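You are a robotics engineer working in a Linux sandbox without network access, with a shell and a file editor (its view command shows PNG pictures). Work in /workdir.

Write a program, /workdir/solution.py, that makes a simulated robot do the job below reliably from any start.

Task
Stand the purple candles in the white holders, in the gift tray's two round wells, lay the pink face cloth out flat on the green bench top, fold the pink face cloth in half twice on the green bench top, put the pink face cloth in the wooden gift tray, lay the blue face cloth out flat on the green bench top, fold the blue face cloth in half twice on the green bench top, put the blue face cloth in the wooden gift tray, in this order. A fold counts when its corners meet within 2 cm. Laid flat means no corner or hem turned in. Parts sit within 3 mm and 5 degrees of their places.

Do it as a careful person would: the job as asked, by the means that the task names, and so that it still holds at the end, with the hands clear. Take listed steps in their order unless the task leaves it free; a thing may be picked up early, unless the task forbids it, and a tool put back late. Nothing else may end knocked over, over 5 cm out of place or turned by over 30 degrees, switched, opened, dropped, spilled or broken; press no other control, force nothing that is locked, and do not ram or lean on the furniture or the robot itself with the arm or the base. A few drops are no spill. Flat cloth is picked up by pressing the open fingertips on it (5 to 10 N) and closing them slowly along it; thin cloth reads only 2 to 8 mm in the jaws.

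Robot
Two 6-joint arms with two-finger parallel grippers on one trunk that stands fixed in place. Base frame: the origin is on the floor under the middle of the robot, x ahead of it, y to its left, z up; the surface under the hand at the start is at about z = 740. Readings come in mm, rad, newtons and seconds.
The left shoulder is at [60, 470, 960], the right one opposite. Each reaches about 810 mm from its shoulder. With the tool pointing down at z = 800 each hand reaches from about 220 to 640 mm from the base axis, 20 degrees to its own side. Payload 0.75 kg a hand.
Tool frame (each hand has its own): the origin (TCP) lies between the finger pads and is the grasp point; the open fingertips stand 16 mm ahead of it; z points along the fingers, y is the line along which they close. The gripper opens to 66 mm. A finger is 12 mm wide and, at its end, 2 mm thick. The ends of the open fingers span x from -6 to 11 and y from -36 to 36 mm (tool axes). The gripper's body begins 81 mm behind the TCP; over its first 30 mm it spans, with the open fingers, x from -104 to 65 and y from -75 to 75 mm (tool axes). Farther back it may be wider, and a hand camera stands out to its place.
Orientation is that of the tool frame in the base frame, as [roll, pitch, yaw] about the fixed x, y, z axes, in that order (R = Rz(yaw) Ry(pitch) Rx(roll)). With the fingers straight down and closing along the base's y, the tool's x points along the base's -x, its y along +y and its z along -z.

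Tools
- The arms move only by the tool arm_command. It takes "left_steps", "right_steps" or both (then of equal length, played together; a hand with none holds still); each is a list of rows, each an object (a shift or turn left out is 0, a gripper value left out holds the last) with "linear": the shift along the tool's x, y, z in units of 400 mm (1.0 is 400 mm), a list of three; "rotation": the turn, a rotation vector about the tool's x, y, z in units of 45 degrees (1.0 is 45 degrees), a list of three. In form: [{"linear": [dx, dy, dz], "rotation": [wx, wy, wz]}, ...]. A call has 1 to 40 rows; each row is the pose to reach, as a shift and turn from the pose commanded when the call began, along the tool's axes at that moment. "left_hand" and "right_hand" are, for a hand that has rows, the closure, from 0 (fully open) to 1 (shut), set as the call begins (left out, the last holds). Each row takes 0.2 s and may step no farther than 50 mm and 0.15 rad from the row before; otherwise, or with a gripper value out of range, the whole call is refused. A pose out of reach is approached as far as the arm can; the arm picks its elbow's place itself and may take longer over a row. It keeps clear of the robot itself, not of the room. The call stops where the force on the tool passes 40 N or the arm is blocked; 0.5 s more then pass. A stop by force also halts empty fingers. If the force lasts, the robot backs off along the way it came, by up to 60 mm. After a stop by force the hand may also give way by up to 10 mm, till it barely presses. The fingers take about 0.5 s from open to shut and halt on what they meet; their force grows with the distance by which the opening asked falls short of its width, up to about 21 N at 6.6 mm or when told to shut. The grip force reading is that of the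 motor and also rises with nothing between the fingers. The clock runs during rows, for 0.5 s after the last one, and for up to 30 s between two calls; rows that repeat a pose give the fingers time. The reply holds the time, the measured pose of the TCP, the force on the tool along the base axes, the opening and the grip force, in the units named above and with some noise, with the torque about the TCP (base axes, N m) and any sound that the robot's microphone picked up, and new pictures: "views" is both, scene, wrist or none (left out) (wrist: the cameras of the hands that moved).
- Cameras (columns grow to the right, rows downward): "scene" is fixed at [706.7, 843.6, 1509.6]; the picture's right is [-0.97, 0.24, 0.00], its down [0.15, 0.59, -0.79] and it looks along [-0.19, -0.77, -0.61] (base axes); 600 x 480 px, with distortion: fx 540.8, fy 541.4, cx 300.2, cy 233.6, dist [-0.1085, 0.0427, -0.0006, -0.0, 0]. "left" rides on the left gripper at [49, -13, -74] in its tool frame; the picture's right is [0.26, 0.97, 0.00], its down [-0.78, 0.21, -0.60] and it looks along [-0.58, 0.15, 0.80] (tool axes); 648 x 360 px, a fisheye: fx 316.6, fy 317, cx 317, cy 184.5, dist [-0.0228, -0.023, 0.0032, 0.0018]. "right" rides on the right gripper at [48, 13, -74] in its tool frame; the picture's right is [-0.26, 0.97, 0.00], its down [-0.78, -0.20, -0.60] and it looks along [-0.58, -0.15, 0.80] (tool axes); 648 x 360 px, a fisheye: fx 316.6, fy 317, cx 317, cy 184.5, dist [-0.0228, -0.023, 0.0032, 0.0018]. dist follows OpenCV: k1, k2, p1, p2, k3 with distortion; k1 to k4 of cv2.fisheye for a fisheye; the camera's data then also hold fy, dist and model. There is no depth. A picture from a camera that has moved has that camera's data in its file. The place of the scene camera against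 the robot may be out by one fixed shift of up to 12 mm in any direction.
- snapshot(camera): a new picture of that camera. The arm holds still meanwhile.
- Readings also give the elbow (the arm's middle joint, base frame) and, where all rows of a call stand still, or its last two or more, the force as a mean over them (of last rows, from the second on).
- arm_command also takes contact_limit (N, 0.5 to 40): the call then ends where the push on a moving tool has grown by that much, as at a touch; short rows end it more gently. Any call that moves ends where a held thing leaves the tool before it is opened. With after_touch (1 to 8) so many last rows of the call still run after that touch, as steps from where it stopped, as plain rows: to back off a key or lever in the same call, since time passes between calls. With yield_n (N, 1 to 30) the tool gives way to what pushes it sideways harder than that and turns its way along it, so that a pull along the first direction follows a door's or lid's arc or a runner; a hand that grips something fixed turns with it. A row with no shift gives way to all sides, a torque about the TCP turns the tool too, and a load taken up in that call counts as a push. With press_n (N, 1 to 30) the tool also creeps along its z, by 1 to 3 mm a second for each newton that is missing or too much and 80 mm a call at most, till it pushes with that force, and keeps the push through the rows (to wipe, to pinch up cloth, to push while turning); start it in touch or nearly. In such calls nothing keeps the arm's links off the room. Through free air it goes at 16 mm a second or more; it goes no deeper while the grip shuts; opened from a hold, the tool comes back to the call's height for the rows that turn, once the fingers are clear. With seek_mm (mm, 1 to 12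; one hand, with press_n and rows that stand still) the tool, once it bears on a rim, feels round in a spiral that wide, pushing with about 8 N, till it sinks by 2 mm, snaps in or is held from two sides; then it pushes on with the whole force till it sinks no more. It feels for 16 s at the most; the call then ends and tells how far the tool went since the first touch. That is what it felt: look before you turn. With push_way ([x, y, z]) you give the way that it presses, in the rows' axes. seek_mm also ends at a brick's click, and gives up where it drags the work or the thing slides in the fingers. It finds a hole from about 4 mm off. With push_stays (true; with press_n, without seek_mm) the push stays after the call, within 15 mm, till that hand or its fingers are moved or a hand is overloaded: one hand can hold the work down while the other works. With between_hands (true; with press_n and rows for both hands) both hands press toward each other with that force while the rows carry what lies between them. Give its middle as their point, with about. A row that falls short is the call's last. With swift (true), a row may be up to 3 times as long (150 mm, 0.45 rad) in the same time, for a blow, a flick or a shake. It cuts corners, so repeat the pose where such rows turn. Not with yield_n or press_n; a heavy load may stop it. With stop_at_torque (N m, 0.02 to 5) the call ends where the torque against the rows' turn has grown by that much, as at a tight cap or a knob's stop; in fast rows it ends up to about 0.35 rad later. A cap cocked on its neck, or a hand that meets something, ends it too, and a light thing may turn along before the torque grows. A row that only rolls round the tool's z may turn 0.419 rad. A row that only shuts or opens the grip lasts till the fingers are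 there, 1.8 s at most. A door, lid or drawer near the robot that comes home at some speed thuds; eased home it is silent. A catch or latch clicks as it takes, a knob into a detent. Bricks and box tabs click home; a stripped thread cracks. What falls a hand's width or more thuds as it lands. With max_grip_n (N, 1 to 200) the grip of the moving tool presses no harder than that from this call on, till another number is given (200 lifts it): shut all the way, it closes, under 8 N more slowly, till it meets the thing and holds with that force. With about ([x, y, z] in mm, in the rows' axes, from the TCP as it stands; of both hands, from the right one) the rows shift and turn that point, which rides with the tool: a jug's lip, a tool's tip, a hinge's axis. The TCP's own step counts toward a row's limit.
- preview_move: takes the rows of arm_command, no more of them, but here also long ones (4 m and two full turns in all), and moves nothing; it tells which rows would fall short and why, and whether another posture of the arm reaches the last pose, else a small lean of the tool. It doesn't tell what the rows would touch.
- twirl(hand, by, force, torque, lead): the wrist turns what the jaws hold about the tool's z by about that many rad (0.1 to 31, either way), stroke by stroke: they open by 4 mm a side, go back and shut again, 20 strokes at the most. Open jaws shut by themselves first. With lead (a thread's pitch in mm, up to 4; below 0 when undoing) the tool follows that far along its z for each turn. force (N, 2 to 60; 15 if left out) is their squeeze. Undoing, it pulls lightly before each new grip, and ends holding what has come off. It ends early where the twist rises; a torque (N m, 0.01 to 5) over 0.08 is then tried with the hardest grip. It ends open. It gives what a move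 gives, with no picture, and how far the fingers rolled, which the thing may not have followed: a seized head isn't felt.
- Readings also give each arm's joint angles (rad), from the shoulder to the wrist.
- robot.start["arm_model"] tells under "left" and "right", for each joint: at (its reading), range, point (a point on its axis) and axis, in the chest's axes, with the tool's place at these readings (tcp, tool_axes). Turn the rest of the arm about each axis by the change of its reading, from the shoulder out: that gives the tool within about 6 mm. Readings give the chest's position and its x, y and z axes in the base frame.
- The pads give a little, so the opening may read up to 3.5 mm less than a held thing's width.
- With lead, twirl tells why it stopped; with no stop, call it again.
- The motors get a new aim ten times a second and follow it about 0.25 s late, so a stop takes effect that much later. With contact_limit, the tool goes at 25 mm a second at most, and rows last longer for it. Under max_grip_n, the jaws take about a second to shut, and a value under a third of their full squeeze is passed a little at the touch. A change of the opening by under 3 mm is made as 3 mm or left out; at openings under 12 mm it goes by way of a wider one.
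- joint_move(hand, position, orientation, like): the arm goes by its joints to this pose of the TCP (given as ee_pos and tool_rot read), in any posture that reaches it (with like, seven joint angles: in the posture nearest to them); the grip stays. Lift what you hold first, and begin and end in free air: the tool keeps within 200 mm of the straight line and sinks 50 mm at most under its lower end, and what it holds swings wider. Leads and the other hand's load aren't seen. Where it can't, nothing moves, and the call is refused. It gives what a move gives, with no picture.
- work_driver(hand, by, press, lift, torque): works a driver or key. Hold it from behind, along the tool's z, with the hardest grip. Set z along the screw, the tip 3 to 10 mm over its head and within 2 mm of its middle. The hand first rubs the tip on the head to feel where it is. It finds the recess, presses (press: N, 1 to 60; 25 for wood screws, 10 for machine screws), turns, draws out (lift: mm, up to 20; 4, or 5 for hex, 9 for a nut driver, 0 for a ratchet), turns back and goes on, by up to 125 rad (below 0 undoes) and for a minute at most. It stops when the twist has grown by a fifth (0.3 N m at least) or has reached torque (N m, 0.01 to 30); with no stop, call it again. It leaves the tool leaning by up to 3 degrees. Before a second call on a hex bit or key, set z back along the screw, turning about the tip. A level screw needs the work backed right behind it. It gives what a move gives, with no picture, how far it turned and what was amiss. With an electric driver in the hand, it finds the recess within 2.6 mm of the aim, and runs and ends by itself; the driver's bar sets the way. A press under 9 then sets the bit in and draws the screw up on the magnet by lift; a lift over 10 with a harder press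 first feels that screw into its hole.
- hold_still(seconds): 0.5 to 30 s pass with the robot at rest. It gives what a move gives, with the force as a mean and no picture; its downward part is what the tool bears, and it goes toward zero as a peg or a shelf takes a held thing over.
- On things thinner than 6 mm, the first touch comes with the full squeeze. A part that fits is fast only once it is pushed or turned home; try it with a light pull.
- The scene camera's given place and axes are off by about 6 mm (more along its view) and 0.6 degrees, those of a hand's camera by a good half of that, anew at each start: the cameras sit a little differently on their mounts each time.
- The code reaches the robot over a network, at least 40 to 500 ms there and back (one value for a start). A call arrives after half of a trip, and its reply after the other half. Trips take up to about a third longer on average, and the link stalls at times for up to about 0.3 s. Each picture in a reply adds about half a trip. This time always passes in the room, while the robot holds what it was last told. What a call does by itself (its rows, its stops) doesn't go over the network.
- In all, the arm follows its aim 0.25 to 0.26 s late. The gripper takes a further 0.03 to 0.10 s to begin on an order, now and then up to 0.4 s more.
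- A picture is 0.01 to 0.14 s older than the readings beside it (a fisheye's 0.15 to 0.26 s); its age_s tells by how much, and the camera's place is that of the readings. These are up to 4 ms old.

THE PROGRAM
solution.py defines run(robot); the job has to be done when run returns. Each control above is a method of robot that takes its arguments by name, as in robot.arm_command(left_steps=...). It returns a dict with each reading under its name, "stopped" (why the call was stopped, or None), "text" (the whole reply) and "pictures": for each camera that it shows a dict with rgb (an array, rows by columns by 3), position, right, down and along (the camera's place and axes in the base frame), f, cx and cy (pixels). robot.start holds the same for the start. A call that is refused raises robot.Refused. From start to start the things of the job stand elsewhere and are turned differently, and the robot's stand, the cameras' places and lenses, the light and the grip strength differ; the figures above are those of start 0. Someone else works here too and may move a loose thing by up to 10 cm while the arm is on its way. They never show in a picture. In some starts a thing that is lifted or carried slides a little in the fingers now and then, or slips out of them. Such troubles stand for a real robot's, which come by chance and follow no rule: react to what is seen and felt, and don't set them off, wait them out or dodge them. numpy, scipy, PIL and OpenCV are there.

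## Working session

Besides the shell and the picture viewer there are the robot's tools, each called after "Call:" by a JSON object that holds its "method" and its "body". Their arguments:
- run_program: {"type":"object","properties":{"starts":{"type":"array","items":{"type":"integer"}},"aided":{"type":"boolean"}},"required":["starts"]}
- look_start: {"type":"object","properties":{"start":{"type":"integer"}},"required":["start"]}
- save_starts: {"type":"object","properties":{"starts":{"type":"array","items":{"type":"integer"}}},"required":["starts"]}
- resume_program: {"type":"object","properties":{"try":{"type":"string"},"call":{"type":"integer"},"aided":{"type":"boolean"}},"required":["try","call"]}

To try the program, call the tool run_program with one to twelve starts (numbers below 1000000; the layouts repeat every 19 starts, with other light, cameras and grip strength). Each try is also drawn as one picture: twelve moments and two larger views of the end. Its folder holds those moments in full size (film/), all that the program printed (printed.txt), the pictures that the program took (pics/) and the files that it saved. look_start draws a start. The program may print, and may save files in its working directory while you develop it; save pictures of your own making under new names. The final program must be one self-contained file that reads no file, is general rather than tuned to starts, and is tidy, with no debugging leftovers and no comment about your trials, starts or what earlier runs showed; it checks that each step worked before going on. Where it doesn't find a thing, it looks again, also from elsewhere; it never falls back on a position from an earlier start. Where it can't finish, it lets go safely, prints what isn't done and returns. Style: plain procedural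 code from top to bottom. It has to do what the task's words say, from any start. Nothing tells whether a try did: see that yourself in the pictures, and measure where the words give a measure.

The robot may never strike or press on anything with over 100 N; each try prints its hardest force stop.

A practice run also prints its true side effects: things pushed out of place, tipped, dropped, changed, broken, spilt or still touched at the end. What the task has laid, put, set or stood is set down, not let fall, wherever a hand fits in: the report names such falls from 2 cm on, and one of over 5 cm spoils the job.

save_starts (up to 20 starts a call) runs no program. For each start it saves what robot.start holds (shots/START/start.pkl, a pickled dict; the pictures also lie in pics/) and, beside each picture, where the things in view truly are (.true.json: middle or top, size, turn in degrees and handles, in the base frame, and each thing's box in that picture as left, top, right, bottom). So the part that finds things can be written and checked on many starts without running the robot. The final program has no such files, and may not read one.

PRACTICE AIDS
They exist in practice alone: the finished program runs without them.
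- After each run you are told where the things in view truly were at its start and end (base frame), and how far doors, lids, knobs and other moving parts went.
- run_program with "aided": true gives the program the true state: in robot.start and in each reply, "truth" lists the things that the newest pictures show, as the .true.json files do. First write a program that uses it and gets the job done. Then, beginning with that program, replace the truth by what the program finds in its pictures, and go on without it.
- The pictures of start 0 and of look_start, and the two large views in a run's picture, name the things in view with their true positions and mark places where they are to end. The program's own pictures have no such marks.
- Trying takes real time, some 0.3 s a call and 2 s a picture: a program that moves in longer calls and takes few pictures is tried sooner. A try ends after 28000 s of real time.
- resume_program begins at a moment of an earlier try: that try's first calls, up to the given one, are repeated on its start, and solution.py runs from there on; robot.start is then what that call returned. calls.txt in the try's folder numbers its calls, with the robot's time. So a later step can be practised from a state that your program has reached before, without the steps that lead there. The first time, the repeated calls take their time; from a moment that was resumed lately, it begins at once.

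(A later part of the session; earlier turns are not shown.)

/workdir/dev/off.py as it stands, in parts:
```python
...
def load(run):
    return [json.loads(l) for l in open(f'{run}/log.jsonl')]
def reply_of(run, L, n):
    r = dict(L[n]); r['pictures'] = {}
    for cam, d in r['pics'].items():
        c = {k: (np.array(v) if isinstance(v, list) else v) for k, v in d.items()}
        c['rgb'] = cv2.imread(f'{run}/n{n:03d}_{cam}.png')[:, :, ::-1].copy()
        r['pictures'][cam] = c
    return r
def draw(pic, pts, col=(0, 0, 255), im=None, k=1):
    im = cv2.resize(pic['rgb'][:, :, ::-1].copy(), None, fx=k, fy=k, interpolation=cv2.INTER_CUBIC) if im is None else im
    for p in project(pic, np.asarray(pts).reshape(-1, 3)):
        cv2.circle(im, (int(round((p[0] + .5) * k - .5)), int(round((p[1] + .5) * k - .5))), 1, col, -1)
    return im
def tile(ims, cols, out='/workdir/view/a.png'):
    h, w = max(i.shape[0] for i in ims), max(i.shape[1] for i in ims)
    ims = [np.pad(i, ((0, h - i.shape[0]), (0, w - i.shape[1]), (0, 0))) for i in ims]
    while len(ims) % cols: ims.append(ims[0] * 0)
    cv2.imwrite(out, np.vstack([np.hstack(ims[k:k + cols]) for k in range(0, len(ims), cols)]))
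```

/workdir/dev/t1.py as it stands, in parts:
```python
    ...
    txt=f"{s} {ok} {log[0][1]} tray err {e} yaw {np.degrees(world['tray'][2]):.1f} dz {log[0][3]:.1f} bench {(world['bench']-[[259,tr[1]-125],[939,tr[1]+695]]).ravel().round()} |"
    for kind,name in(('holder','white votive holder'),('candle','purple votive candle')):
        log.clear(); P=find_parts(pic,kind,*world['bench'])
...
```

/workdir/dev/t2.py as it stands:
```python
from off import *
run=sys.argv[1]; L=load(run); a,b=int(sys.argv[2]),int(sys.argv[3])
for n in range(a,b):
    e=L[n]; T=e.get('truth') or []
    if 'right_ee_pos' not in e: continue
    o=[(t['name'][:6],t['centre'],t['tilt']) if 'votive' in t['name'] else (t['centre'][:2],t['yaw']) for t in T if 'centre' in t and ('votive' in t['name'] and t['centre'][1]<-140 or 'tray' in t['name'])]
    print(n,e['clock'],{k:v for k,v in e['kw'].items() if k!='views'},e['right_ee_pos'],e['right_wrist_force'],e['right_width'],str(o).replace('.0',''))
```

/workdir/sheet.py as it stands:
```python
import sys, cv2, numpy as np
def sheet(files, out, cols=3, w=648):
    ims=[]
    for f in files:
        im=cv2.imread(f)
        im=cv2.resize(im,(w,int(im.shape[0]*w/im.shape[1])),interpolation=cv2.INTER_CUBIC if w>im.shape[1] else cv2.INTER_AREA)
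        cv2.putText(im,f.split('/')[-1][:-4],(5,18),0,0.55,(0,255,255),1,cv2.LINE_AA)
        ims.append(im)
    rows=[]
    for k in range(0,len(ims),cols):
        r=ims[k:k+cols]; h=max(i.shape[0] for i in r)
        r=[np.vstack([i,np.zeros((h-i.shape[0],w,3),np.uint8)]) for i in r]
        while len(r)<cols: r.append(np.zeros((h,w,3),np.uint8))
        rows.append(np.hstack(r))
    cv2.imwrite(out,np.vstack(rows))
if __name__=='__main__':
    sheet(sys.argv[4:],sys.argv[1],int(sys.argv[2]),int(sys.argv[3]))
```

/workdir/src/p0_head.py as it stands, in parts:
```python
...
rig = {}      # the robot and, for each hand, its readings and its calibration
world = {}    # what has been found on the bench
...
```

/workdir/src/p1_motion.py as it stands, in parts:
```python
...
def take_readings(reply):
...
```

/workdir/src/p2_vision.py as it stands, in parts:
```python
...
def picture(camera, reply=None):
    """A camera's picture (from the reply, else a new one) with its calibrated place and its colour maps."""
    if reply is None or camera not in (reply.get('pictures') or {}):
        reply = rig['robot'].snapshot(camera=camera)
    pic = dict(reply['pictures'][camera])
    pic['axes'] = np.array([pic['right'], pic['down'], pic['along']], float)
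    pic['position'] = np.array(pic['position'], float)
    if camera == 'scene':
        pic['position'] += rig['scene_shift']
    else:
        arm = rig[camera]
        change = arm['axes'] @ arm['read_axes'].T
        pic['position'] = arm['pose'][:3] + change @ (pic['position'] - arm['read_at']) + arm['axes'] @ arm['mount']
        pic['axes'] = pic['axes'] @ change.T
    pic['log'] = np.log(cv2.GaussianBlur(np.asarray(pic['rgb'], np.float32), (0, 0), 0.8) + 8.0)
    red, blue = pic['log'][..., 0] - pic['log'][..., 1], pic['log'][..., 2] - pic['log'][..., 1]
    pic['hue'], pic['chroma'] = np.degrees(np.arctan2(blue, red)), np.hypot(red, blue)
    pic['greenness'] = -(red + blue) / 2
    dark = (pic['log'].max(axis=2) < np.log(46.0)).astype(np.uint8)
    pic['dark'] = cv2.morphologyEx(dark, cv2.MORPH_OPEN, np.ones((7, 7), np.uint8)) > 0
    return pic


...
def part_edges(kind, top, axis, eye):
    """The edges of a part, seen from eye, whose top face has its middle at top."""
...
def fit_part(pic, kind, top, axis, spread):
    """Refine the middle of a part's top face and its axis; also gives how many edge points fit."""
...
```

```bash
cd /workdir; ls runs; cat runs/005_start4/dbg.txt | cut -c1-200 | head -90
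```

```text
002_start0
003_start0
003_start1
003_start6
003_start7
004_start0
004_start1
004_start4
004_start7
005_start0
005_start1
005_start10
005_start12
005_start4
005_start9
[2 4s] tray [159, 117] [ 492.5 -171.5   -0. ] 6.26 [[ 241. -306.]
 [ 961.  579.]]
[3 8s] look_at_tray left 141 [-1.3 -0.8 -0. ] [ -0.9 -22.2   0.2] [-1.2 -1.4  3. ]
[5 14s] look_at_tray right 181 [-0.1 -0.7 -0.2] [  3.  -17.    1.7] [ 3.7 -1.  -1. ]
[6 17s] quiet holder [399.1  31.4] 0.7548931
[6 17s] quiet holder [533.1  75.4] 0.5705155
[6 17s] quiet candle [313.1  25.4] 0.6750579
[6 17s] quiet candle [415.1 115.4] 0.65526813
[6 17s] parts [('holder', array([399.1,  31.4])), ('holder', array([533.1,  75.4])), ('candle', array([313.1,  25.4])), ('candle', array([415.1, 115.4]))]
[6 17s] stand holder 0 left [399.1  31.4] -0.91 0.25
[8 21s] quiet holder [399.1  24.4] 0.97671497
[8 21s] pick left holder expected [399.1  31.4] seen [399.1  24.4] [399.   24.5 789.9] 73
[12 26s] held holder 60 [-0.1  0.2 -2.5] [-14.5   0.2] top [393.7  31.3 798.2] [ 1.7 -1.9]
[16 31s] STOPPED stopped in row 5 (left hand): the force on the tool changed by as much as was asked; the commanded pose now li
[19 37s] quiet holder [391.1 -22.6] 0.9069983
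[19 37s] quiet holder [533.1  75.4] 0.5721066
[19 37s] quiet candle [417.1 111.4] 0.7675896
[19 37s] quiet candle [315.1  27.4] 0.6348746
[19 37s] parts [('holder', array([391.1, -22.6])), ('holder', array([533.1,  75.4])), ('candle', array([417.1, 111.4])), ('candle', array([315.1,  27.4]))]
[19 37s] stand holder 0 right [391.1 -22.6] 0.93 0.00
[21 42s] quiet holder [391.1 -27.6] 0.98603195
[21 42s] pick right holder expected [391.1 -22.6] seen [391.1 -27.6] [391.4 -27.6 788.3] 81
[25 47s] held holder 53 [ 2.7 -0.6 -3.3] [-0.3  0.8] top [389.6 -34.  796.5] [1.  2.4]
[28 52s] held holder 48 [ 4.   0.7 -3.6] [-0.4  0.3] top [ 328.  -230.9  834.9] [-0.9 -1.4]
[28 52s] sight [67, 72] [ 0.5 -0.2  0.3] [-0.9 -0.8 -2.2]
[28 52s] foot [ 1.4  2.6 25.1]
[29 53s] held holder 47 [ 4.1  0.7 -3.8] [-0.4  0.5] top [ 327.8 -231.6  816.7] [-0.1 -0.1]
[29 53s] sight [51, 49] [ 0.  -0.3  0.1] [ 0.2  0.3 -0.3]
[29 53s] foot [-0.7 -0.1  5. ]
[30 54s] foot [-0.5  0.   3.1]
[31 73s] seek chest axes: [[1.0, 0.0, 0.0], [0.0, 1.0, -0.0001], [0.0, 0.0001, 1.0]] [  2.7  -0.8 -18.5]
[34 78s] quiet holder [533.1  75.4] 0.57372236
[34 78s] quiet candle [417.1 113.4] 0.7575342
[34 78s] quiet candle [315.1  25.4] 0.6966536
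[34 78s] parts [('holder', array([533.1,  75.4])), ('candle', array([417.1, 113.4])), ('candle', array([315.1,  25.4]))]
[34 78s] stand holder 1 left [533.1  75.4] -0.70 0.25
[36 84s] quiet holder [532.1  67.4] 0.9796804
[36 84s] pick left holder expected [533.1  75.4] seen [532.1  67.4] [531.   68.1 790.7] 85
[41 89s] held holder 55 [-3.9 -0.1 -7.1] [-14.6   0.6] top [527.4  71.8 799.1] [ 2.4 -1.3]
[45 95s] STOPPED stopped in row 7 (left hand): the force on the tool changed by as much as was asked; the commanded pose now li
[48 101s] quiet holder [393.1 -20.6] 0.86909485
[48 101s] quiet candle [417.1 113.4] 0.759074
[48 101s] quiet candle [315.1  27.4] 0.6635473
[48 101s] parts [('holder', array([393.1, -20.6])), ('candle', array([417.1, 113.4])), ('candle', array([315.1,  27.4]))]
[48 101s] stand holder 1 right [393.1 -20.6] 0.93 0.00
[50 106s] quiet holder [393.1 -25.6] 0.98126847
[50 106s] pick right holder expected [393.1 -20.6] seen [393.1 -25.6] [393.1 -25.8 791. ] 78
[54 111s] held holder 57 [ 1.7 -0.4 -3. ] [-1.   0.3] top [390.6 -30.8 799.7] [1.9 3. ]
[57 115s] held holder 40 [ 3.   0.4 -3.4] [-0.8  0.1] top [ 329.4 -146.3  836.8] [-1.2 -1.3]
[57 115s] sight [44, 51] [ 0.2 -0.7 -0.3] [ 0.  -0.5 -2. ]
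[57 115s] foot [ 1.2  3.7 26.9]
[58 117s] held holder 50 [ 2.7  0.3 -3.3] [-1.3 -0.1] top [ 329.4 -148.1  819.8] [ 0.3 -0.6]
[58 117s] sight [30, 26] [-0.3 -0.1  0.1] [ 0.   0.9 -0.2]
[58 117s] foot [0.4 0.2 7.9]
[59 118s] foot [-0.8 -1.1  2.7]
[60 119s] foot [-1.2 -1.4  1.2]
[61 120s] foot [-1.2 -1.5  1.1]
[62 120s] foot [-0.4 -0.4  1.2]
[63 139s] seek chest axes: [[1.0, 0.0, 0.0], [0.0, 1.0, -0.0001], [0.0, 0.0001, 1.0]] [  2.7   1.8 -14.5]
[66 145s] quiet candle [417.1 113.4] 0.759074
[66 145s] quiet candle [315.1  25.4] 0.71443033
[66 145s] parts [('candle', array([417.1, 113.4])), ('candle', array([315.1,  25.4]))]
[66 145s] stand candle 0 right [315.1  25.4] 1.10 0.00
[68 151s] quiet candle [317.1  15.4] 0.9518225
[68 151s] pick right candle expected [315.1  25.4] seen [317.1  15.4] [316.8  17.8 801.9] 36
[69 152s] quiet candle [318.8  17.8] 0.89894444
[69 152s] pick right candle expected [316.8  17.8] seen [318.8  17.8] [316.5  16.7 804.7] 46
[74 158s] held candle 30 [1.7 0.  2. ] [-0.2 -0. ] top [315.4   9.8 815.4] [2.  1.4]
[77 163s] held candle 21 [1.7 0.  2. ] [-0.2 -0. ] top [ 328.9 -230.   878.8] [ 0.1 -1.2]
[77 163s] sight [51, 64] [-0.2  0.3 -0.2] [ 4.3 -1.3 -3.9]
[77 163s] foot [-1.4  3.8 26.4]
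[78 164s] held candle 17 [1.7 0.  2. ] [-0.2 -0. ] top [ 323.5 -230.   863.3] [ 0.  -0.2]
[78 164s] sight [61, 60] [ 0.2 -0.   0. ] [ 0.3 -0.1 -0.1]
[78 164s] foot [-2.1  0.4  5.6]
[79 165s] foot [-1.4 -0.9  1.4]
[80 166s] foot [-0.5 -1.2  1.5]
[81 167s] foot [ 0.  -0.6  1.5]
[82 189s] seek chest axes: [[1.0, 0.0, 0.0002], [0.0, 1.0, -0.0001], [-0.0002, 0.0001, 1.0]] [  2.5   2.2 -37.8]
[85 195s] quiet candle [417.1 113.4] 0.7575342
[85 195s] parts [('candle', array([417.1, 113.4]))]
[85 195s] stand candle 1 left [417.1 113.4] -0.78 0.25
[87 199s] quiet candle [417.1 101.4] 0.8978478
[87 199s] pick left candle expected [417.1 113.4] seen [417.1 101.4] [417.6 100.1 801.3] 58
[88 200s] quiet candle [416.6 101.1] 0.8996853
[88 200s] pick left candle expected [417.6 100.1] seen [416.6 101.1] [417.1  99.8 801.4] 51
[93 206s] held candle 49 [-2.6  0.3  3.4] [-17.2   0.1] top [414.8 103.7 815.2] [ 3.5 -3.6]
[97 211s] STOPPED stopped in row 6 (left hand): the force on the tool changed by as much as was asked; the commanded pose now li
[100 217s] quiet candle [329.1  29.4] 0.74569607
[100 217s] parts [('candle', array([329.1,  29.4]))]
[100 217s] stand candle 1 right [329.1  29.4] 1.08 0.00
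```

View /workdir/start0/pics/000_scene.png

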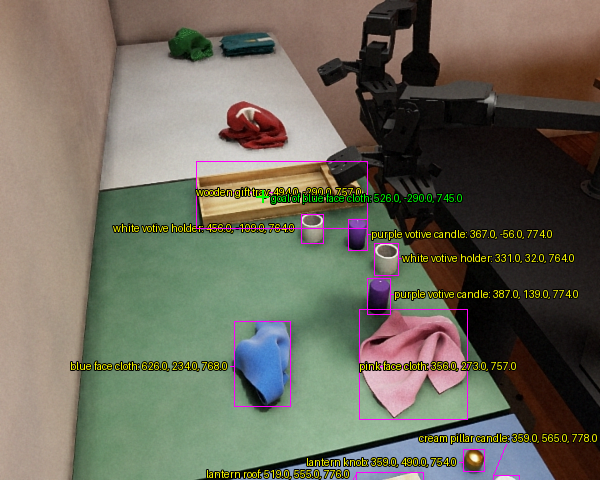

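```bash
cd /workdir; cat > dev/t3.py <<'EOF'
from off import *
def restore(e):
    rig.clear(); world.clear()
    def arr(v):
        if isinstance(v, dict): return {k: arr(x) for k, x in v.items()}
        if isinstance(v, list):
            try: return np.array(v, float) if v and v[0] is not None and not isinstance(v[0], str) else v
            except Exception: return v
        return v
    rig.update(arr(e['rig'])); world.update(arr(e['world']))
    world['filled'] = e['world'].get('filled')
    take_readings(e)
if __name__ == '__main__':
    run = sys.argv[1]; L = load(run); ims = []
    for n in map(int, sys.argv[3:]):
        e = L[n]; restore(e); cam = [c for c in e['pics'] if c != 'scene'][0]
        pic = picture(cam, reply_of(run, L, n))
        im = cv2.resize(pic['rgb'][:, :, ::-1].copy(), None, fx=2, fy=2, interpolation=cv2.INTER_CUBIC)
        im = np.clip(255*(im/255.)**0.7,0,255).astype(np.uint8)
        ims.append(im[60:660, 300:1000])
    tile(ims, int(sys.argv[2]))
EOF
cd dev; python3 t3.py ../runs/005_start4 3 69 74 78 82 84 58
```

```text
Traceback (most recent call last):
  File "/workdir/dev/t3.py", line 16, in <module>
    e = L[n]; restore(e); cam = [c for c in e['pics'] if c != 'scene'][0]
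              ~~~~~~~^^^
  File "/workdir/dev/t3.py", line 10, in restore
    rig.update(arr(e['rig'])); world.update(arr(e['world']))
                   ~^^^^^^^
KeyError: 'rig'
```

```bash
cd /workdir/dev; python3 t3.py ../runs/005_start4 3 69 74 78 84 58 65 2>&1 | tail -2;  python3 t3.py ../runs/005_start4 3 69 74 78 84 58
```

```text
(no output)
```

View /workdir/view/a.png

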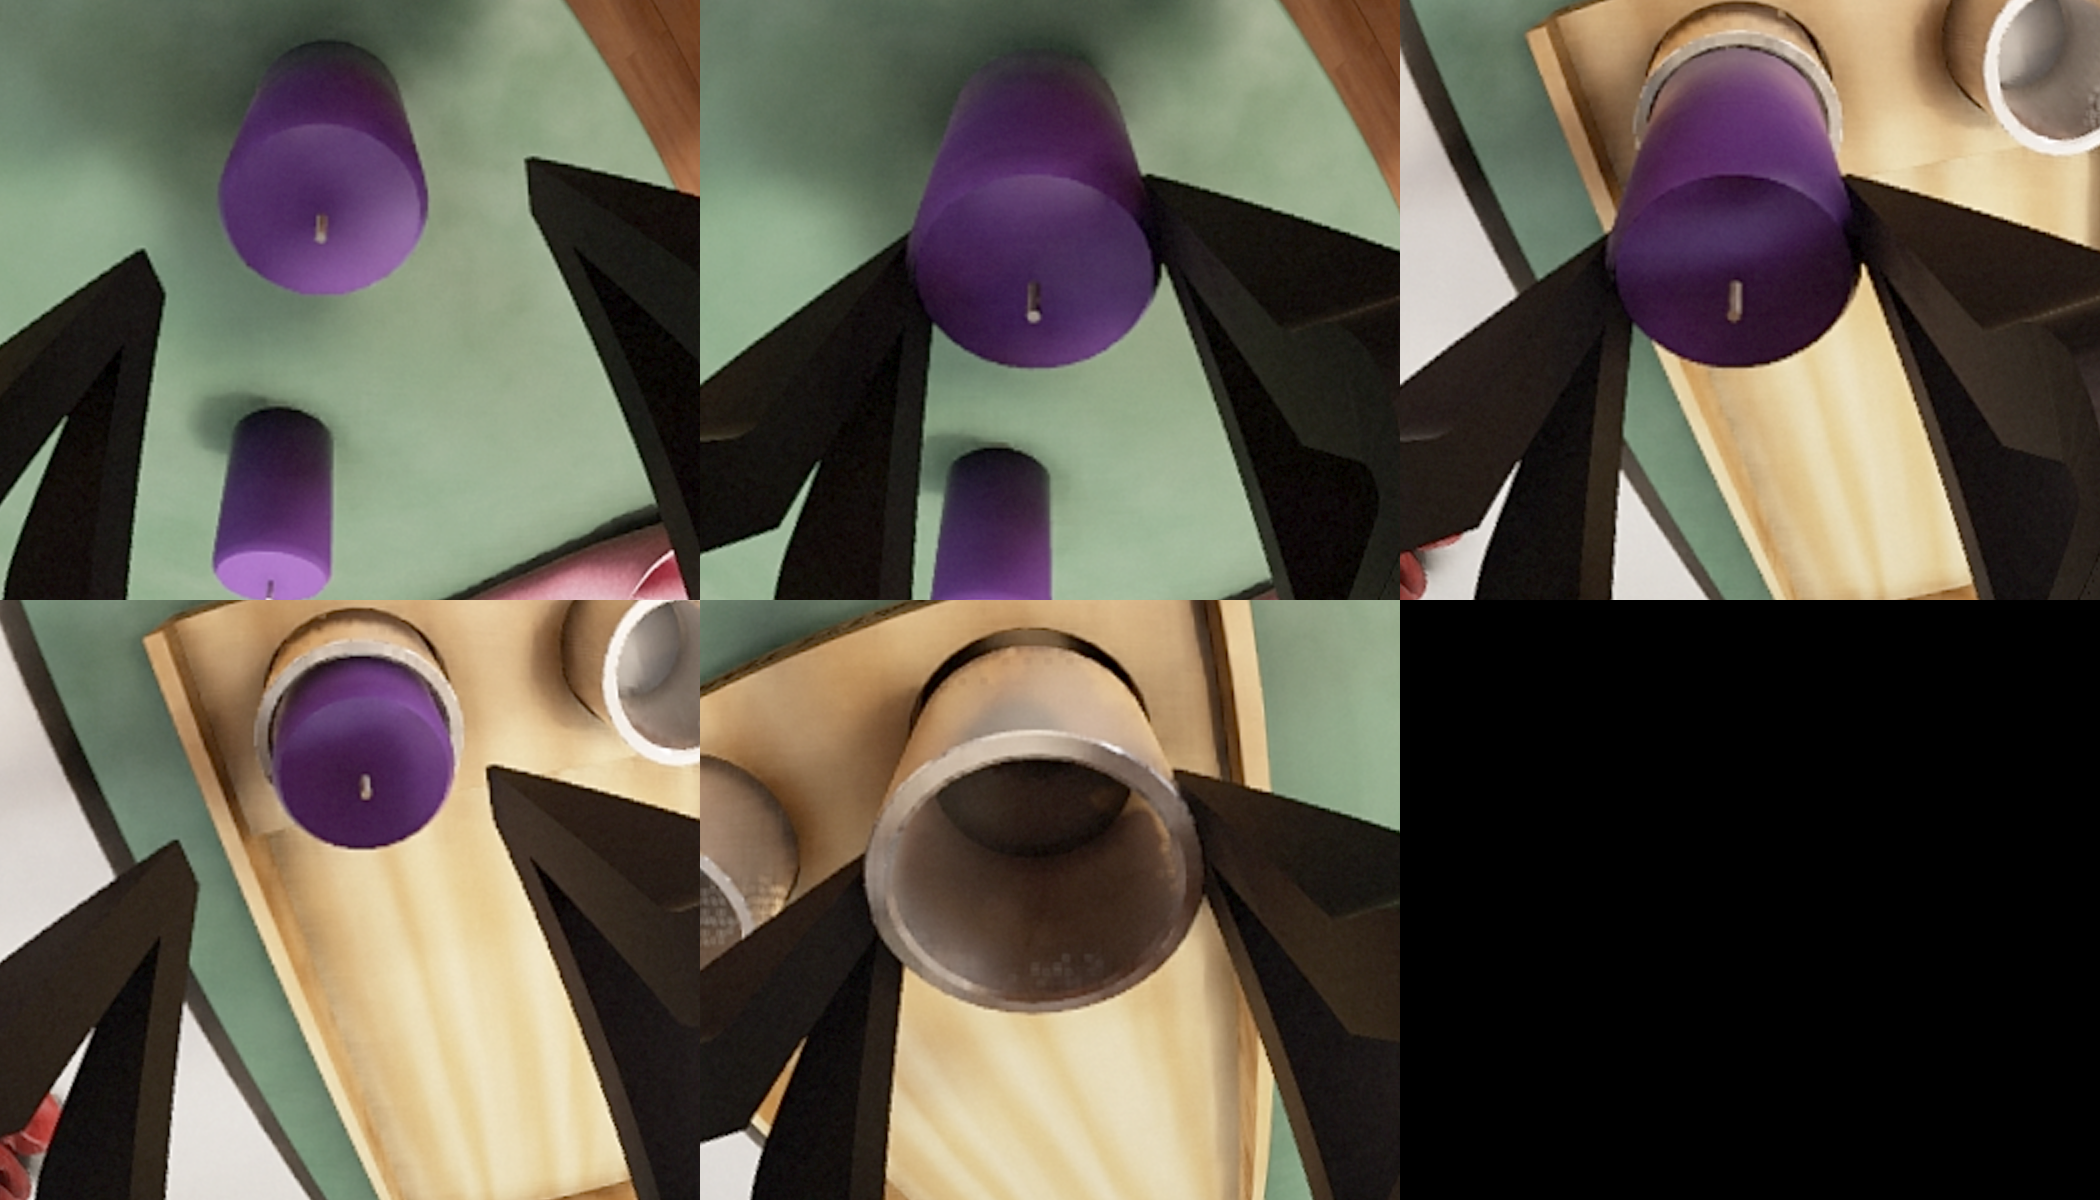

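```bash
cd /workdir; python3 - <<'EOF'
import re
s=open('src/p2_vision.py').read()
s=s.replace("""    dark = (pic['log'].max(axis=2) < np.log(46.0)).astype(np.uint8)
""","""    dark = ((pic['log'].max(axis=2) < np.log(46.0)) & ((blue < 0.15) | (pic['chroma'] < 0.25))).astype(np.uint8)
""")
open('src/p2_vision.py','w').write(s)
EOF
cd dev; cat > t4.py <<'EOF'
from t3 import *
ims=[]
for run in sorted(glob.glob('../runs/005_*')):
    L=load(run); k=0
    for n,e in enumerate(L):
        if 'right' in e['pics'] and 36<e.get('right_width',0)<41 and 'rig' in e:
            restore(e); arm=rig['right']
            if 'top' not in arm: continue
            pic=picture('right',reply_of(run,L,n))
            top,axis,count=fit_part(pic,'candle',arm['pose'][:3]+arm['axes']@arm['top'],arm['axes']@arm['axis'],np.array([.03,.03,1e-3,3,3,3]))
            print(run[-7:],n,count,arm['axes'].T@(top-arm['pose'][:3]),np.degrees(arm['axes'].T@axis)[:2],np.degrees(axis[:2]),[ (t['tilt']) for t in e['truth'] if 'votive candle' in t['name'] and t['centre'][2]>778 and abs(t['centre'][1]-top[1])<25])
            k+=1
            if k in (2,) :
                im=draw(pic,part_edges('candle',top,axis,pic['position'])[:,0],k=2,col=(0,255,255)); ims.append(im[60:560,400:900])
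tile(ims,3)
EOF
python3 t4.py
```

```text
_start0 57 47 [3.55 0.55 4.54] [-0.31 -0.23] [1.51 1.12] [1]
_start0 60 49 [ 2.2  -0.63  6.77] [-2.24 -0.93] [ 1.38 -1.31] [1]
_start0 61 40 [ 4.89 -0.33  4.14] [ 0.48 -0.25] [-1.43  0.12] [1]
_start0 68 31 [ 8.3  -0.91 -2.71] [ 0.51 -1.79] [-0.92 -1.87] [33]
_start0 69 24 [ 6.5  -1.81 -2.4 ] [-0.7  -1.13] [-1.6  -1.73] [36]
_start0 73 23 [ 3.64 -0.81  3.47] [-1.56 -0.17] [ 0.58 -0.56] [43]
_start0 74 24 [ 4.47 -0.83  2.8 ] [-0.03 -0.95] [-1.5  -1.26] [44]
_start0 81 15 [3.24 0.83 3.35] [-3.14  0.75] [2.76 0.81] [53]
_start0 82 26 [5.17 0.33 2.08] [-0.04 -0.27] [-1.72 -0.78] [55]
start10 78 47 [-0.9  -0.83  6.13] [-2.2  -2.19] [4.09 2.77] [2]
start10 81 49 [-3.54 -0.6   7.13] [-2.95 -1.24] [-0.23  0.32] [4]
start10 82 49 [-3.32 -0.85  7.01] [-2.67 -1.85] [0.43 0.57] [3]
start10 94 64 [-9.33 -0.56 -1.14] [-29.9    1.08] [0.72 2.38] [2]
start10 107 43 [-0.78 -0.26  5.4 ] [-2.79  0.07] [3.34 3.73] [2]
start10 110 35 [-0.35 -0.93 10.95] [-2.29 -1.01] [ 0.95 -1.48] [1]
start10 111 20 [2.91 1.21 0.33] [-3.62 -0.77] [ 3.65 -1.04] [2]
start10 116 25 [ 0.55 -0.63  8.25] [-1.77 -0.78] [ 1.91 -0.39] [1]
start10 117 35 [-0.2  -0.41  9.69] [-2.39 -0.53] [ 1.44 -1.23] [0]
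start10 124 34 [-0.57 -0.8   9.16] [-4.85 -3.24] [ 4.51 -3.4 ] [4]
start10 125 27 [-0.59 -1.02  9.02] [-4.79 -3.43] [ 3.74 -4.03] [3]
start10 132 34 [-0.19 -0.45  7.92] [-0.25 -3.34] [ 0.44 -2.79] [2]
start10 133 29 [-0.32 -0.86  8.61] [-0.27 -3.57] [-0.58 -3.71] [3]
start12 43 51 [3.01 1.37 4.58] [-0.42  0.17] [1.77 1.88] [2]
start12 46 39 [3.07 0.27 4.39] [-0.33  0.21] [-1.12 -0.2 ] [1]
start12 47 47 [3.07 0.05 4.6 ] [-0.34 -0.14] [ 0.07 -0.3 ] [1]
start12 54 33 [3.71 0.14 3.28] [-3.19 -0.77] [ 1.16 -0.45] [5]
start12 55 31 [4.13 1.02 3.18] [-1.9   1.23] [-0.07  1.43] [6]
start12 61 35 [4.97 0.17 2.52] [-2.36 -0.21] [1.15 0.5 ] [7]
start12 62 32 [4.5  0.43 2.48] [-2.11 -0.13] [-0.91 -0.18] [6]
start12 75 36 [-1.62  0.56  2.6 ] [-16.38  -0.93] [3.63 3.16] [2]
start12 89 51 [1.31 1.06 5.55] [-2.8   0.38] [2.73 3.94] [2]
start12 92 45 [4.77 0.58 2.7 ] [0.14 0.78] [-1.49 -0.42] [1]
start12 93 48 [4.23 0.11 3.  ] [-0.16  0.63] [0.09 0.07] [1]
start12 97 33 [3.45 0.3  1.72] [-0.14 -0.21] [-0.07 -0.81] [7]
start12 98 35 [3.42 0.24 2.29] [0.83 0.53] [-2.   -0.81] [8]
start12 105 35 [ 3.07 -0.57  2.77] [ 0.86 -1.24] [-1.31 -1.85] [5]
start12 106 41 [5.82 0.52 0.5 ] [5.36 0.56] [-6.56 -0.75] [6]
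start12 112 23 [ 5.99  0.49 -0.83] [2.72 1.66] [-2.96  1.29] [7]
start12 113 41 [6.03 0.48 0.25] [7.09 0.84] [-8.85 -0.57] [9]
_start4 74 35 [ 1.51 -0.75  2.22] [-0.13 -0.85] [1.69 1.66] [2]
_start4 77 48 [ 2.01 -0.27  2.74] [-1.57 -1.3 ] [ 0.19 -2.07] [3]
_start4 78 53 [-0.3  -0.79  3.78] [-4.6  -2.39] [ 4.5  -2.47] [1]
_start4 107 42 [ 4.78 -0.79 -3.9 ] [ 0.33 -0.38] [1.62 1.54] [3]
_start4 110 50 [ 2.65 -0.64 -1.07] [-3.45 -1.76] [ 2.41 -2.45] [2]
_start4 111 45 [ 2.78 -0.93 -1.47] [-3.91 -1.61] [ 4.24 -1.51] [1]
_start9 79 45 [ 3.25 -1.43  6.73] [-0.75 -1.51] [2.44 1.68] [2]
_start9 82 50 [ 4.65 -0.61  6.57] [-0.58 -2.15] [-1.   -2.66] [2]
_start9 83 52 [ 4.23 -0.66  6.62] [-0.99 -2.09] [ 0.27 -2.38] [2]
_start9 111 36 [ 1.75 -1.21  4.23] [-0.66 -0.47] [2.04 2.36] [2]
_start9 114 56 [ 3.55 -0.73  4.26] [-0.1  -1.05] [-0.83 -1.61] [2]
_start9 115 41 [ 3.22 -0.26  3.76] [-2.3  -0.52] [ 1.55 -1.52] [2]
_start9 122 26 [ 3.64 -0.12  2.23] [-0.33 -0.39] [ 0.17 -0.1 ] [2]
_start9 123 22 [3.25 0.18 2.88] [-0.49 -0.03] [ 0.15 -0.6 ] [2]
```

View /workdir/view/a.png

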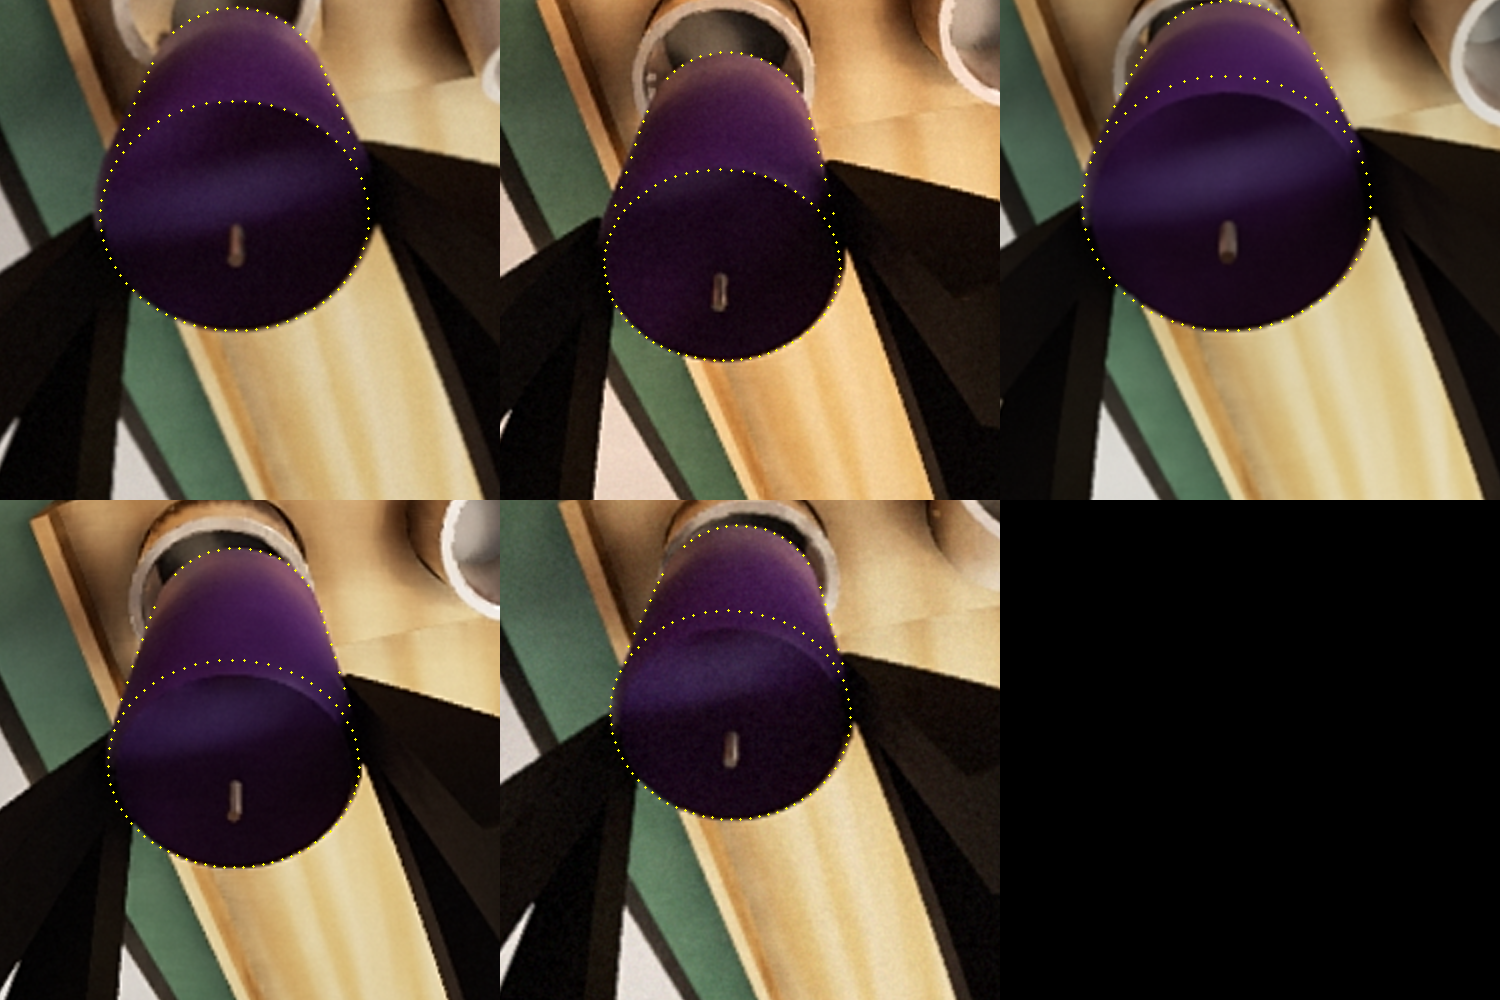

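```bash
cd /workdir; grep -h "STOPPED\|SOUND" runs/005_*/dbg.txt | sed 's/^\[[0-9 s]*\] //; s/row [0-9]*/row N/' | sort | uniq -c; ls runs/005_start0 | grep -v "^n[0-9]" ; python3 dev/t2.py runs/005_start4 12 20 | cut -c1-220;  python3 dev/t2.py runs/005_start4 22 34 | cut -c1-250
```

```text
      9 STOPPED stopped in row N (left hand): the force on the tool changed by as much as was asked; the commanded pose now li
     19 STOPPED stopped in row N (right hand): it sank and bears again, or is held from two sides; the commanded pose is now t
      4 STOPPED stopped in row N (right hand): the force on the tool changed by as much as was asked; the commanded pose now l
      2 STOPPED stopped in row N (right hand): the held thing left the tool; the commanded pose is now the measured one
calls.txt
dbg.txt
film
film.png
log.jsonl
pics
printed.txt
solution.py
12 26.3 {'left_steps': 3} [254.6, -440.9, 1006.7] [5.1, 1.7, 0.5] 66.0 [([494, -190], -90)]
13 27.2 {'left_steps': 1} [254.5, -440.9, 1006.7] [5.0, 1.2, 1.1] 66.0 [([494, -190], -90)]
14 28.2 {'left_steps': 2} [254.4, -440.9, 1006.6] [4.6, 1.8, -0.4] 66.0 [([494, -190], -90)]
15 29.2 {'left_steps': 2} [254.4, -440.9, 1006.6] [4.7, 1.2, 1.0] 66.0 [([494, -190], -90)]
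16 31.0 {'contact_limit': 7.0, 'left_steps': 5} [254.2, -440.9, 1006.6] [0.7, -1.3, 0.4] 66.0 [([494, -190], -90)]
17 32.2 {'left_steps': 2, 'left_hand': 0.051515151515151514} [254.3, -440.9, 1006.6] [0.1, 0.1, 0.6] 66.0 [([494, -190], -90)]
18 33.6 {'left_steps': 4} [254.3, -440.9, 1006.6] [0.9, 0.8, -0.8] 66.0 [([494, -190], -90)]
19 37.1 {'left_steps': 14} [254.3, -440.9, 1006.6] [0.5, -0.1, 0.3] 66.0 [([494, -190], -90)]
22 43.0 {'right_steps': 2} [395.8, -21.8, 821.6] [2.5, 3.0, 4.2] 66.0 [([494, -190], -90)]
23 44.1 {'right_steps': 3} [396.7, -23.6, 786.2] [2.6, 3.9, 4.0] 66.0 [([494, -190], -90)]
24 45.5 {'right_steps': 3, 'right_hand': 1.0} [396.6, -23.6, 785.2] [7.7, 10.9, 6.3] 47.9 [([494, -190], -90)]
25 46.7 {'right_steps': 3} [392.7, -29.0, 794.7] [2.0, 3.3, -7.4] 47.9 [([494, -190], -90)]
26 47.9 {'right_steps': 2} [393.8, -25.8, 840.1] [12.1, 15.3, -5.0] 47.9 [([494, -190], -90)]
27 50.1 {'right_steps': 8} [333.5, -227.2, 846.0] [8.0, 6.8, -3.9] 47.9 [('white ', [329, -229, 825], 1), ([494, -190], -90)]
28 51.5 {'right_steps': 4} [334.1, -228.9, 832.9] [1.8, 2.4, 4.0] 47.9 [('white ', [330, -230, 812], 2), ([494, -190], -90)]
29 53.1 {'right_steps': 4} [333.0, -230.5, 812.3] [0.2, 0.8, 2.8] 47.9 [('white ', [329, -232, 792], 1), ([494, -190], -90)]
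30 54.1 {'right_steps': 1} [333.2, -230.4, 810.4] [0.4, 1.2, 2.9] 47.9 [('white ', [329, -232, 790], 1), ([494, -190], -90)]
31 72.9 {'press_n': 6.0, 'seek_mm': 4.0, 'right_steps': 3} [335.5, -231.8, 788.9] [9.0, 4.5, 9.2] 47.7 [('white ', [332, -234, 769], 0), ([496, -191], -90)]
32 74.9 {'right_steps': 2, 'right_hand': 0.051515151515151514} [335.7, -231.6, 789.0] [1.4, 1.5, 1.2] 62.7 [('white ', [332, -234, 769], 0), ([496, -191], -90)]
33 76.3 {'right_steps': 4} [323.0, -239.4, 830.0] [-0.7, -0.6, -7.3] 62.7 [('white ', [332, -234, 769], 0), ([496, -191], -90)]
```

```bash
cd /workdir; grep -B3 -A6 "left the tool" runs/005_*/dbg.txt | cut -c1-200 | grep -v quiet; cat runs/005_start1/printed.txt | tail -5; tail -5 runs/005_start1/dbg.txt
```

```text
runs/005_start1/dbg.txt-[135 365s] pick right holder expected [408.  -22.7] seen [411.  -29.7] [411.8 -29.2 786.3] 87
runs/005_start1/dbg.txt-[139 370s] held holder 57 [ 1.5 -2.7 -3. ] [-0.9 -1.2] top [410.8 -36.6 793.2] [2.8 1.9]
runs/005_start1/dbg.txt:[141 372s] STOPPED stopped in row 1 (right hand): the held thing left the tool; the commanded pose is now the measured one
runs/005_start1/dbg.txt-[141 372s] parts [('candle', array([310. , -22.7])), ('candle', array([ 356. , -106.7]))]
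runs/005_start1/dbg.txt-[142 375s] parts [('candle', array([310. , -22.7])), ('candle', array([ 356. , -104.7]))]
--
runs/005_start10/dbg.txt-[135 323s] foot [-0.6  0.7  4.5]
runs/005_start10/dbg.txt-[136 341s] STOPPED stopped in row 3 (right hand): it sank and bears again, or is held from two sides; the commanded pose is now t
runs/005_start10/dbg.txt-[136 341s] seek stopped in row 3 (right hand): it sank and bears again, or is held from two sides; the commanded pose is now the measured one [ 7.2 -7.7 -0.8]
runs/005_start10/dbg.txt:[139 344s] STOPPED stopped in row 1 (right hand): the held thing left the tool; the commanded pose is now the measured one
runs/005_start10/dbg.txt-[139 344s] parts []
runs/005_start10/dbg.txt-[140 347s] parts []
runs/005_start10/dbg.txt-[141 349s] parts []
runs/005_start10/dbg.txt-[142 350s] parts []
runs/005_start10/dbg.txt-[143 352s] parts []
runs/005_start10/dbg.txt-[144 353s] parts []
  File "solution.py", line 783, in stand_part
    raise GiveUp('a %s could not be stood in its place' % kind)
<run_path>.GiveUp: a holder could not be stood in its place

real 643 s
    ~~~~~~~~~~^^^^^^^^^^^^^
  File "solution.py", line 783, in stand_part
    raise GiveUp('a %s could not be stood in its place' % kind)
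<run_path>.GiveUp: a holder could not be stood in its place
```

```bash
cd /workdir; python3 dev/t2.py runs/005_start1 135 146 | cut -c1-300; python3 dev/t2.py runs/005_start10 133 141 | cut -c1-300; python3 - <<'EOF'
import json
for run,ns in (('005_start1',(139,140,141)),('005_start10',(137,138,139))):
    L=[json.loads(l) for l in open(f'/workdir/runs/{run}/log.jsonl')]
    for n in ns: print(n,[(t['name'][:6],t['centre'],t['tilt']) for t in L[n].get('truth') or [] if 'votive' in t['name']])
EOF
python3 sheet.py view/a.png 3 600 runs/005_start1/n139_right.png runs/005_start1/n142_scene.png runs/005_start10/n140_scene.png
```

```text
135 364.9 {'right_steps': 3} [410.2, -19.5, 858.9] [1.2, 0.8, 3.8] 65.8 [('white ', [311, -327, 769], 0), ([476, -288], -91)]
136 366.0 {'right_steps': 2} [409.0, -24.8, 821.4] [1.2, 1.1, 4.1] 65.8 [('white ', [311, -327, 769], 0), ([476, -288], -91)]
137 367.2 {'right_steps': 3} [411.2, -27.5, 787.9] [1.6, 1.6, 3.9] 65.8 [('white ', [311, -327, 769], 0), ([476, -288], -91)]
138 368.6 {'right_steps': 3, 'right_hand': 1.0} [411.2, -27.6, 787.5] [-2.3, -2.2, 5.0] 46.7 [('white ', [311, -327, 769], 0), ([476, -288], -91)]
139 369.7 {'right_steps': 3} [406.6, -33.6, 795.7] [5.6, 5.4, -7.4] 46.7 [('white ', [311, -327, 769], 0), ([476, -288], -91)]
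140 371.2 {'right_steps': 4} [407.3, -32.4, 877.6] [3.2, 2.6, -5.6] 38.1 [('white ', [311, -327, 769], 0), ([476, -288], -91)]
141 372.1 {'right_steps': 12} [407.1, -32.5, 878.1] [7.9, 9.3, 1.4] 0.0 [([476, -288], -91)]
142 375.4 {'right_steps': 12} [245.8, -450.0, 1011.5] [6.0, -0.8, 2.3] 0.0 [('white ', [311, -327, 769], 0), ([476, -288], -91)]
143 376.8 {'left_steps': 2} [245.3, -450.3, 1011.6] [5.9, 1.6, 1.6] 0.0 [('white ', [311, -327, 769], 0), ([476, -288], -91)]
144 378.1 {'left_steps': 2} [245.1, -450.3, 1011.5] [7.1, 0.2, 1.5] 0.0 [('white ', [311, -327, 769], 0), ([476, -288], -91)]
133 321.0 {'right_steps': 3} [335.4, -191.4, 869.4] [5.7, 5.0, -0.6] 37.2 [('white ', [331, -200, 769], 0), ('purple', [337, -192, 833], 3), ('white ', [333, -286, 769], 0), ('purple', [333, -287, 785], 0), ([497, -241], -89)]
134 322.3 {'right_steps': 1} [335.4, -191.3, 867.2] [-0.8, -0.5, 3.4] 37.2 [('white ', [331, -200, 769], 0), ('purple', [337, -192, 831], 3), ('white ', [333, -286, 769], 0), ('purple', [333, -287, 785], 0), ([497, -241], -89)]
135 323.3 {'right_steps': 1} [335.3, -192.1, 863.6] [-6.0, -4.7, 7.4] 37.2 [('white ', [331, -200, 769], 0), ('purple', [337, -193, 827], 2), ('white ', [333, -286, 769], 0), ('purple', [333, -287, 785], 0), ([497, -241], -89)]
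136 340.9 {'press_n': 6.0, 'seek_mm': 7.0, 'right_steps': 3} [343.2, -201.3, 858.3] [3.0, 3.6, 1.4] 37.2 [('white ', [336, -201, 775], 20), ('purple', [344, -202, 822], 2), ('white ', [333, -286, 769], 0), ('purple', [333, -287, 785], 0), ([497, -241], -89)]
137 342.1 {'right_steps': 2} [340.2, -203.7, 867.9] [1.2, 0.6, -8.4] 37.2 [('white ', [330, -201, 769], 0), ('purple', [340, -205, 832], 2), ('white ', [333, -286, 769], 0), ('purple', [333, -287, 785], 0), ([497, -241], -89)]
138 343.2 {'right_steps': 2} [340.7, -203.9, 902.2] [1.0, 1.7, -6.9] 27.6 [('white ', [330, -201, 769], 0), ('purple', [341, -206, 834], 1), ('white ', [333, -286, 769], 0), ('purple', [333, -287, 785], 0), ([497, -241], -89)]
139 344.3 {'right_steps': 8} [340.9, -204.1, 903.1] [0.3, -0.1, 1.3] 0.0 [('white ', [330, -201, 769], 0), ('purple', [338, -211, 827], 0), ('white ', [333, -286, 769], 0), ('purple', [333, -287, 785], 0), ([497, -241], -89)]
140 347.1 {'right_steps': 8} [268.0, -447.5, 1002.7] [6.9, 0.3, 1.5] 0.0 [('white ', [330, -201, 769], 0), ('purple', [338, -211, 827], 0), ('white ', [333, -286, 769], 0), ('purple', [333, -287, 785], 0), ([497, -241], -89)]
139 [('white ', [406.0, -32.0, 772.0], 2), ('purple', [358.0, -108.0, 774.0], 0), ('white ', [311.0, -327.0, 769.0], 0), ('purple', [313.0, -25.0, 774.0], 0)]
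140 [('white ', [418.0, -44.0, 777.0], 20), ('purple', [358.0, -108.0, 774.0], 0), ('white ', [311.0, -327.0, 769.0], 0), ('purple', [313.0, -25.0, 774.0], 0)]
141 [('white ', [453.0, -97.0, 765.0], 90), ('purple', [358.0, -108.0, 774.0], 0), ('purple', [313.0, -25.0, 774.0], 0)]
137 [('white ', [330.0, -201.0, 769.0], 0), ('purple', [340.0, -205.0, 832.0], 2), ('white ', [333.0, -286.0, 769.0], 0), ('purple', [333.0, -287.0, 785.0], 0)]
138 [('white ', [330.0, -201.0, 769.0], 0), ('purple', [341.0, -206.0, 834.0], 1), ('white ', [333.0, -286.0, 769.0], 0), ('purple', [333.0, -287.0, 785.0], 0)]
139 [('white ', [330.0, -201.0, 769.0], 0), ('purple', [338.0, -211.0, 827.0], 0), ('white ', [333.0, -286.0, 769.0], 0), ('purple', [333.0, -287.0, 785.0], 0)]Traceback (most recent call last):
  File "/workdir/dev/t2.py", line 4, in <module>
    e=L[n]; T=e.get('truth') or []
      ~^^^
IndexError: list index out of range
```

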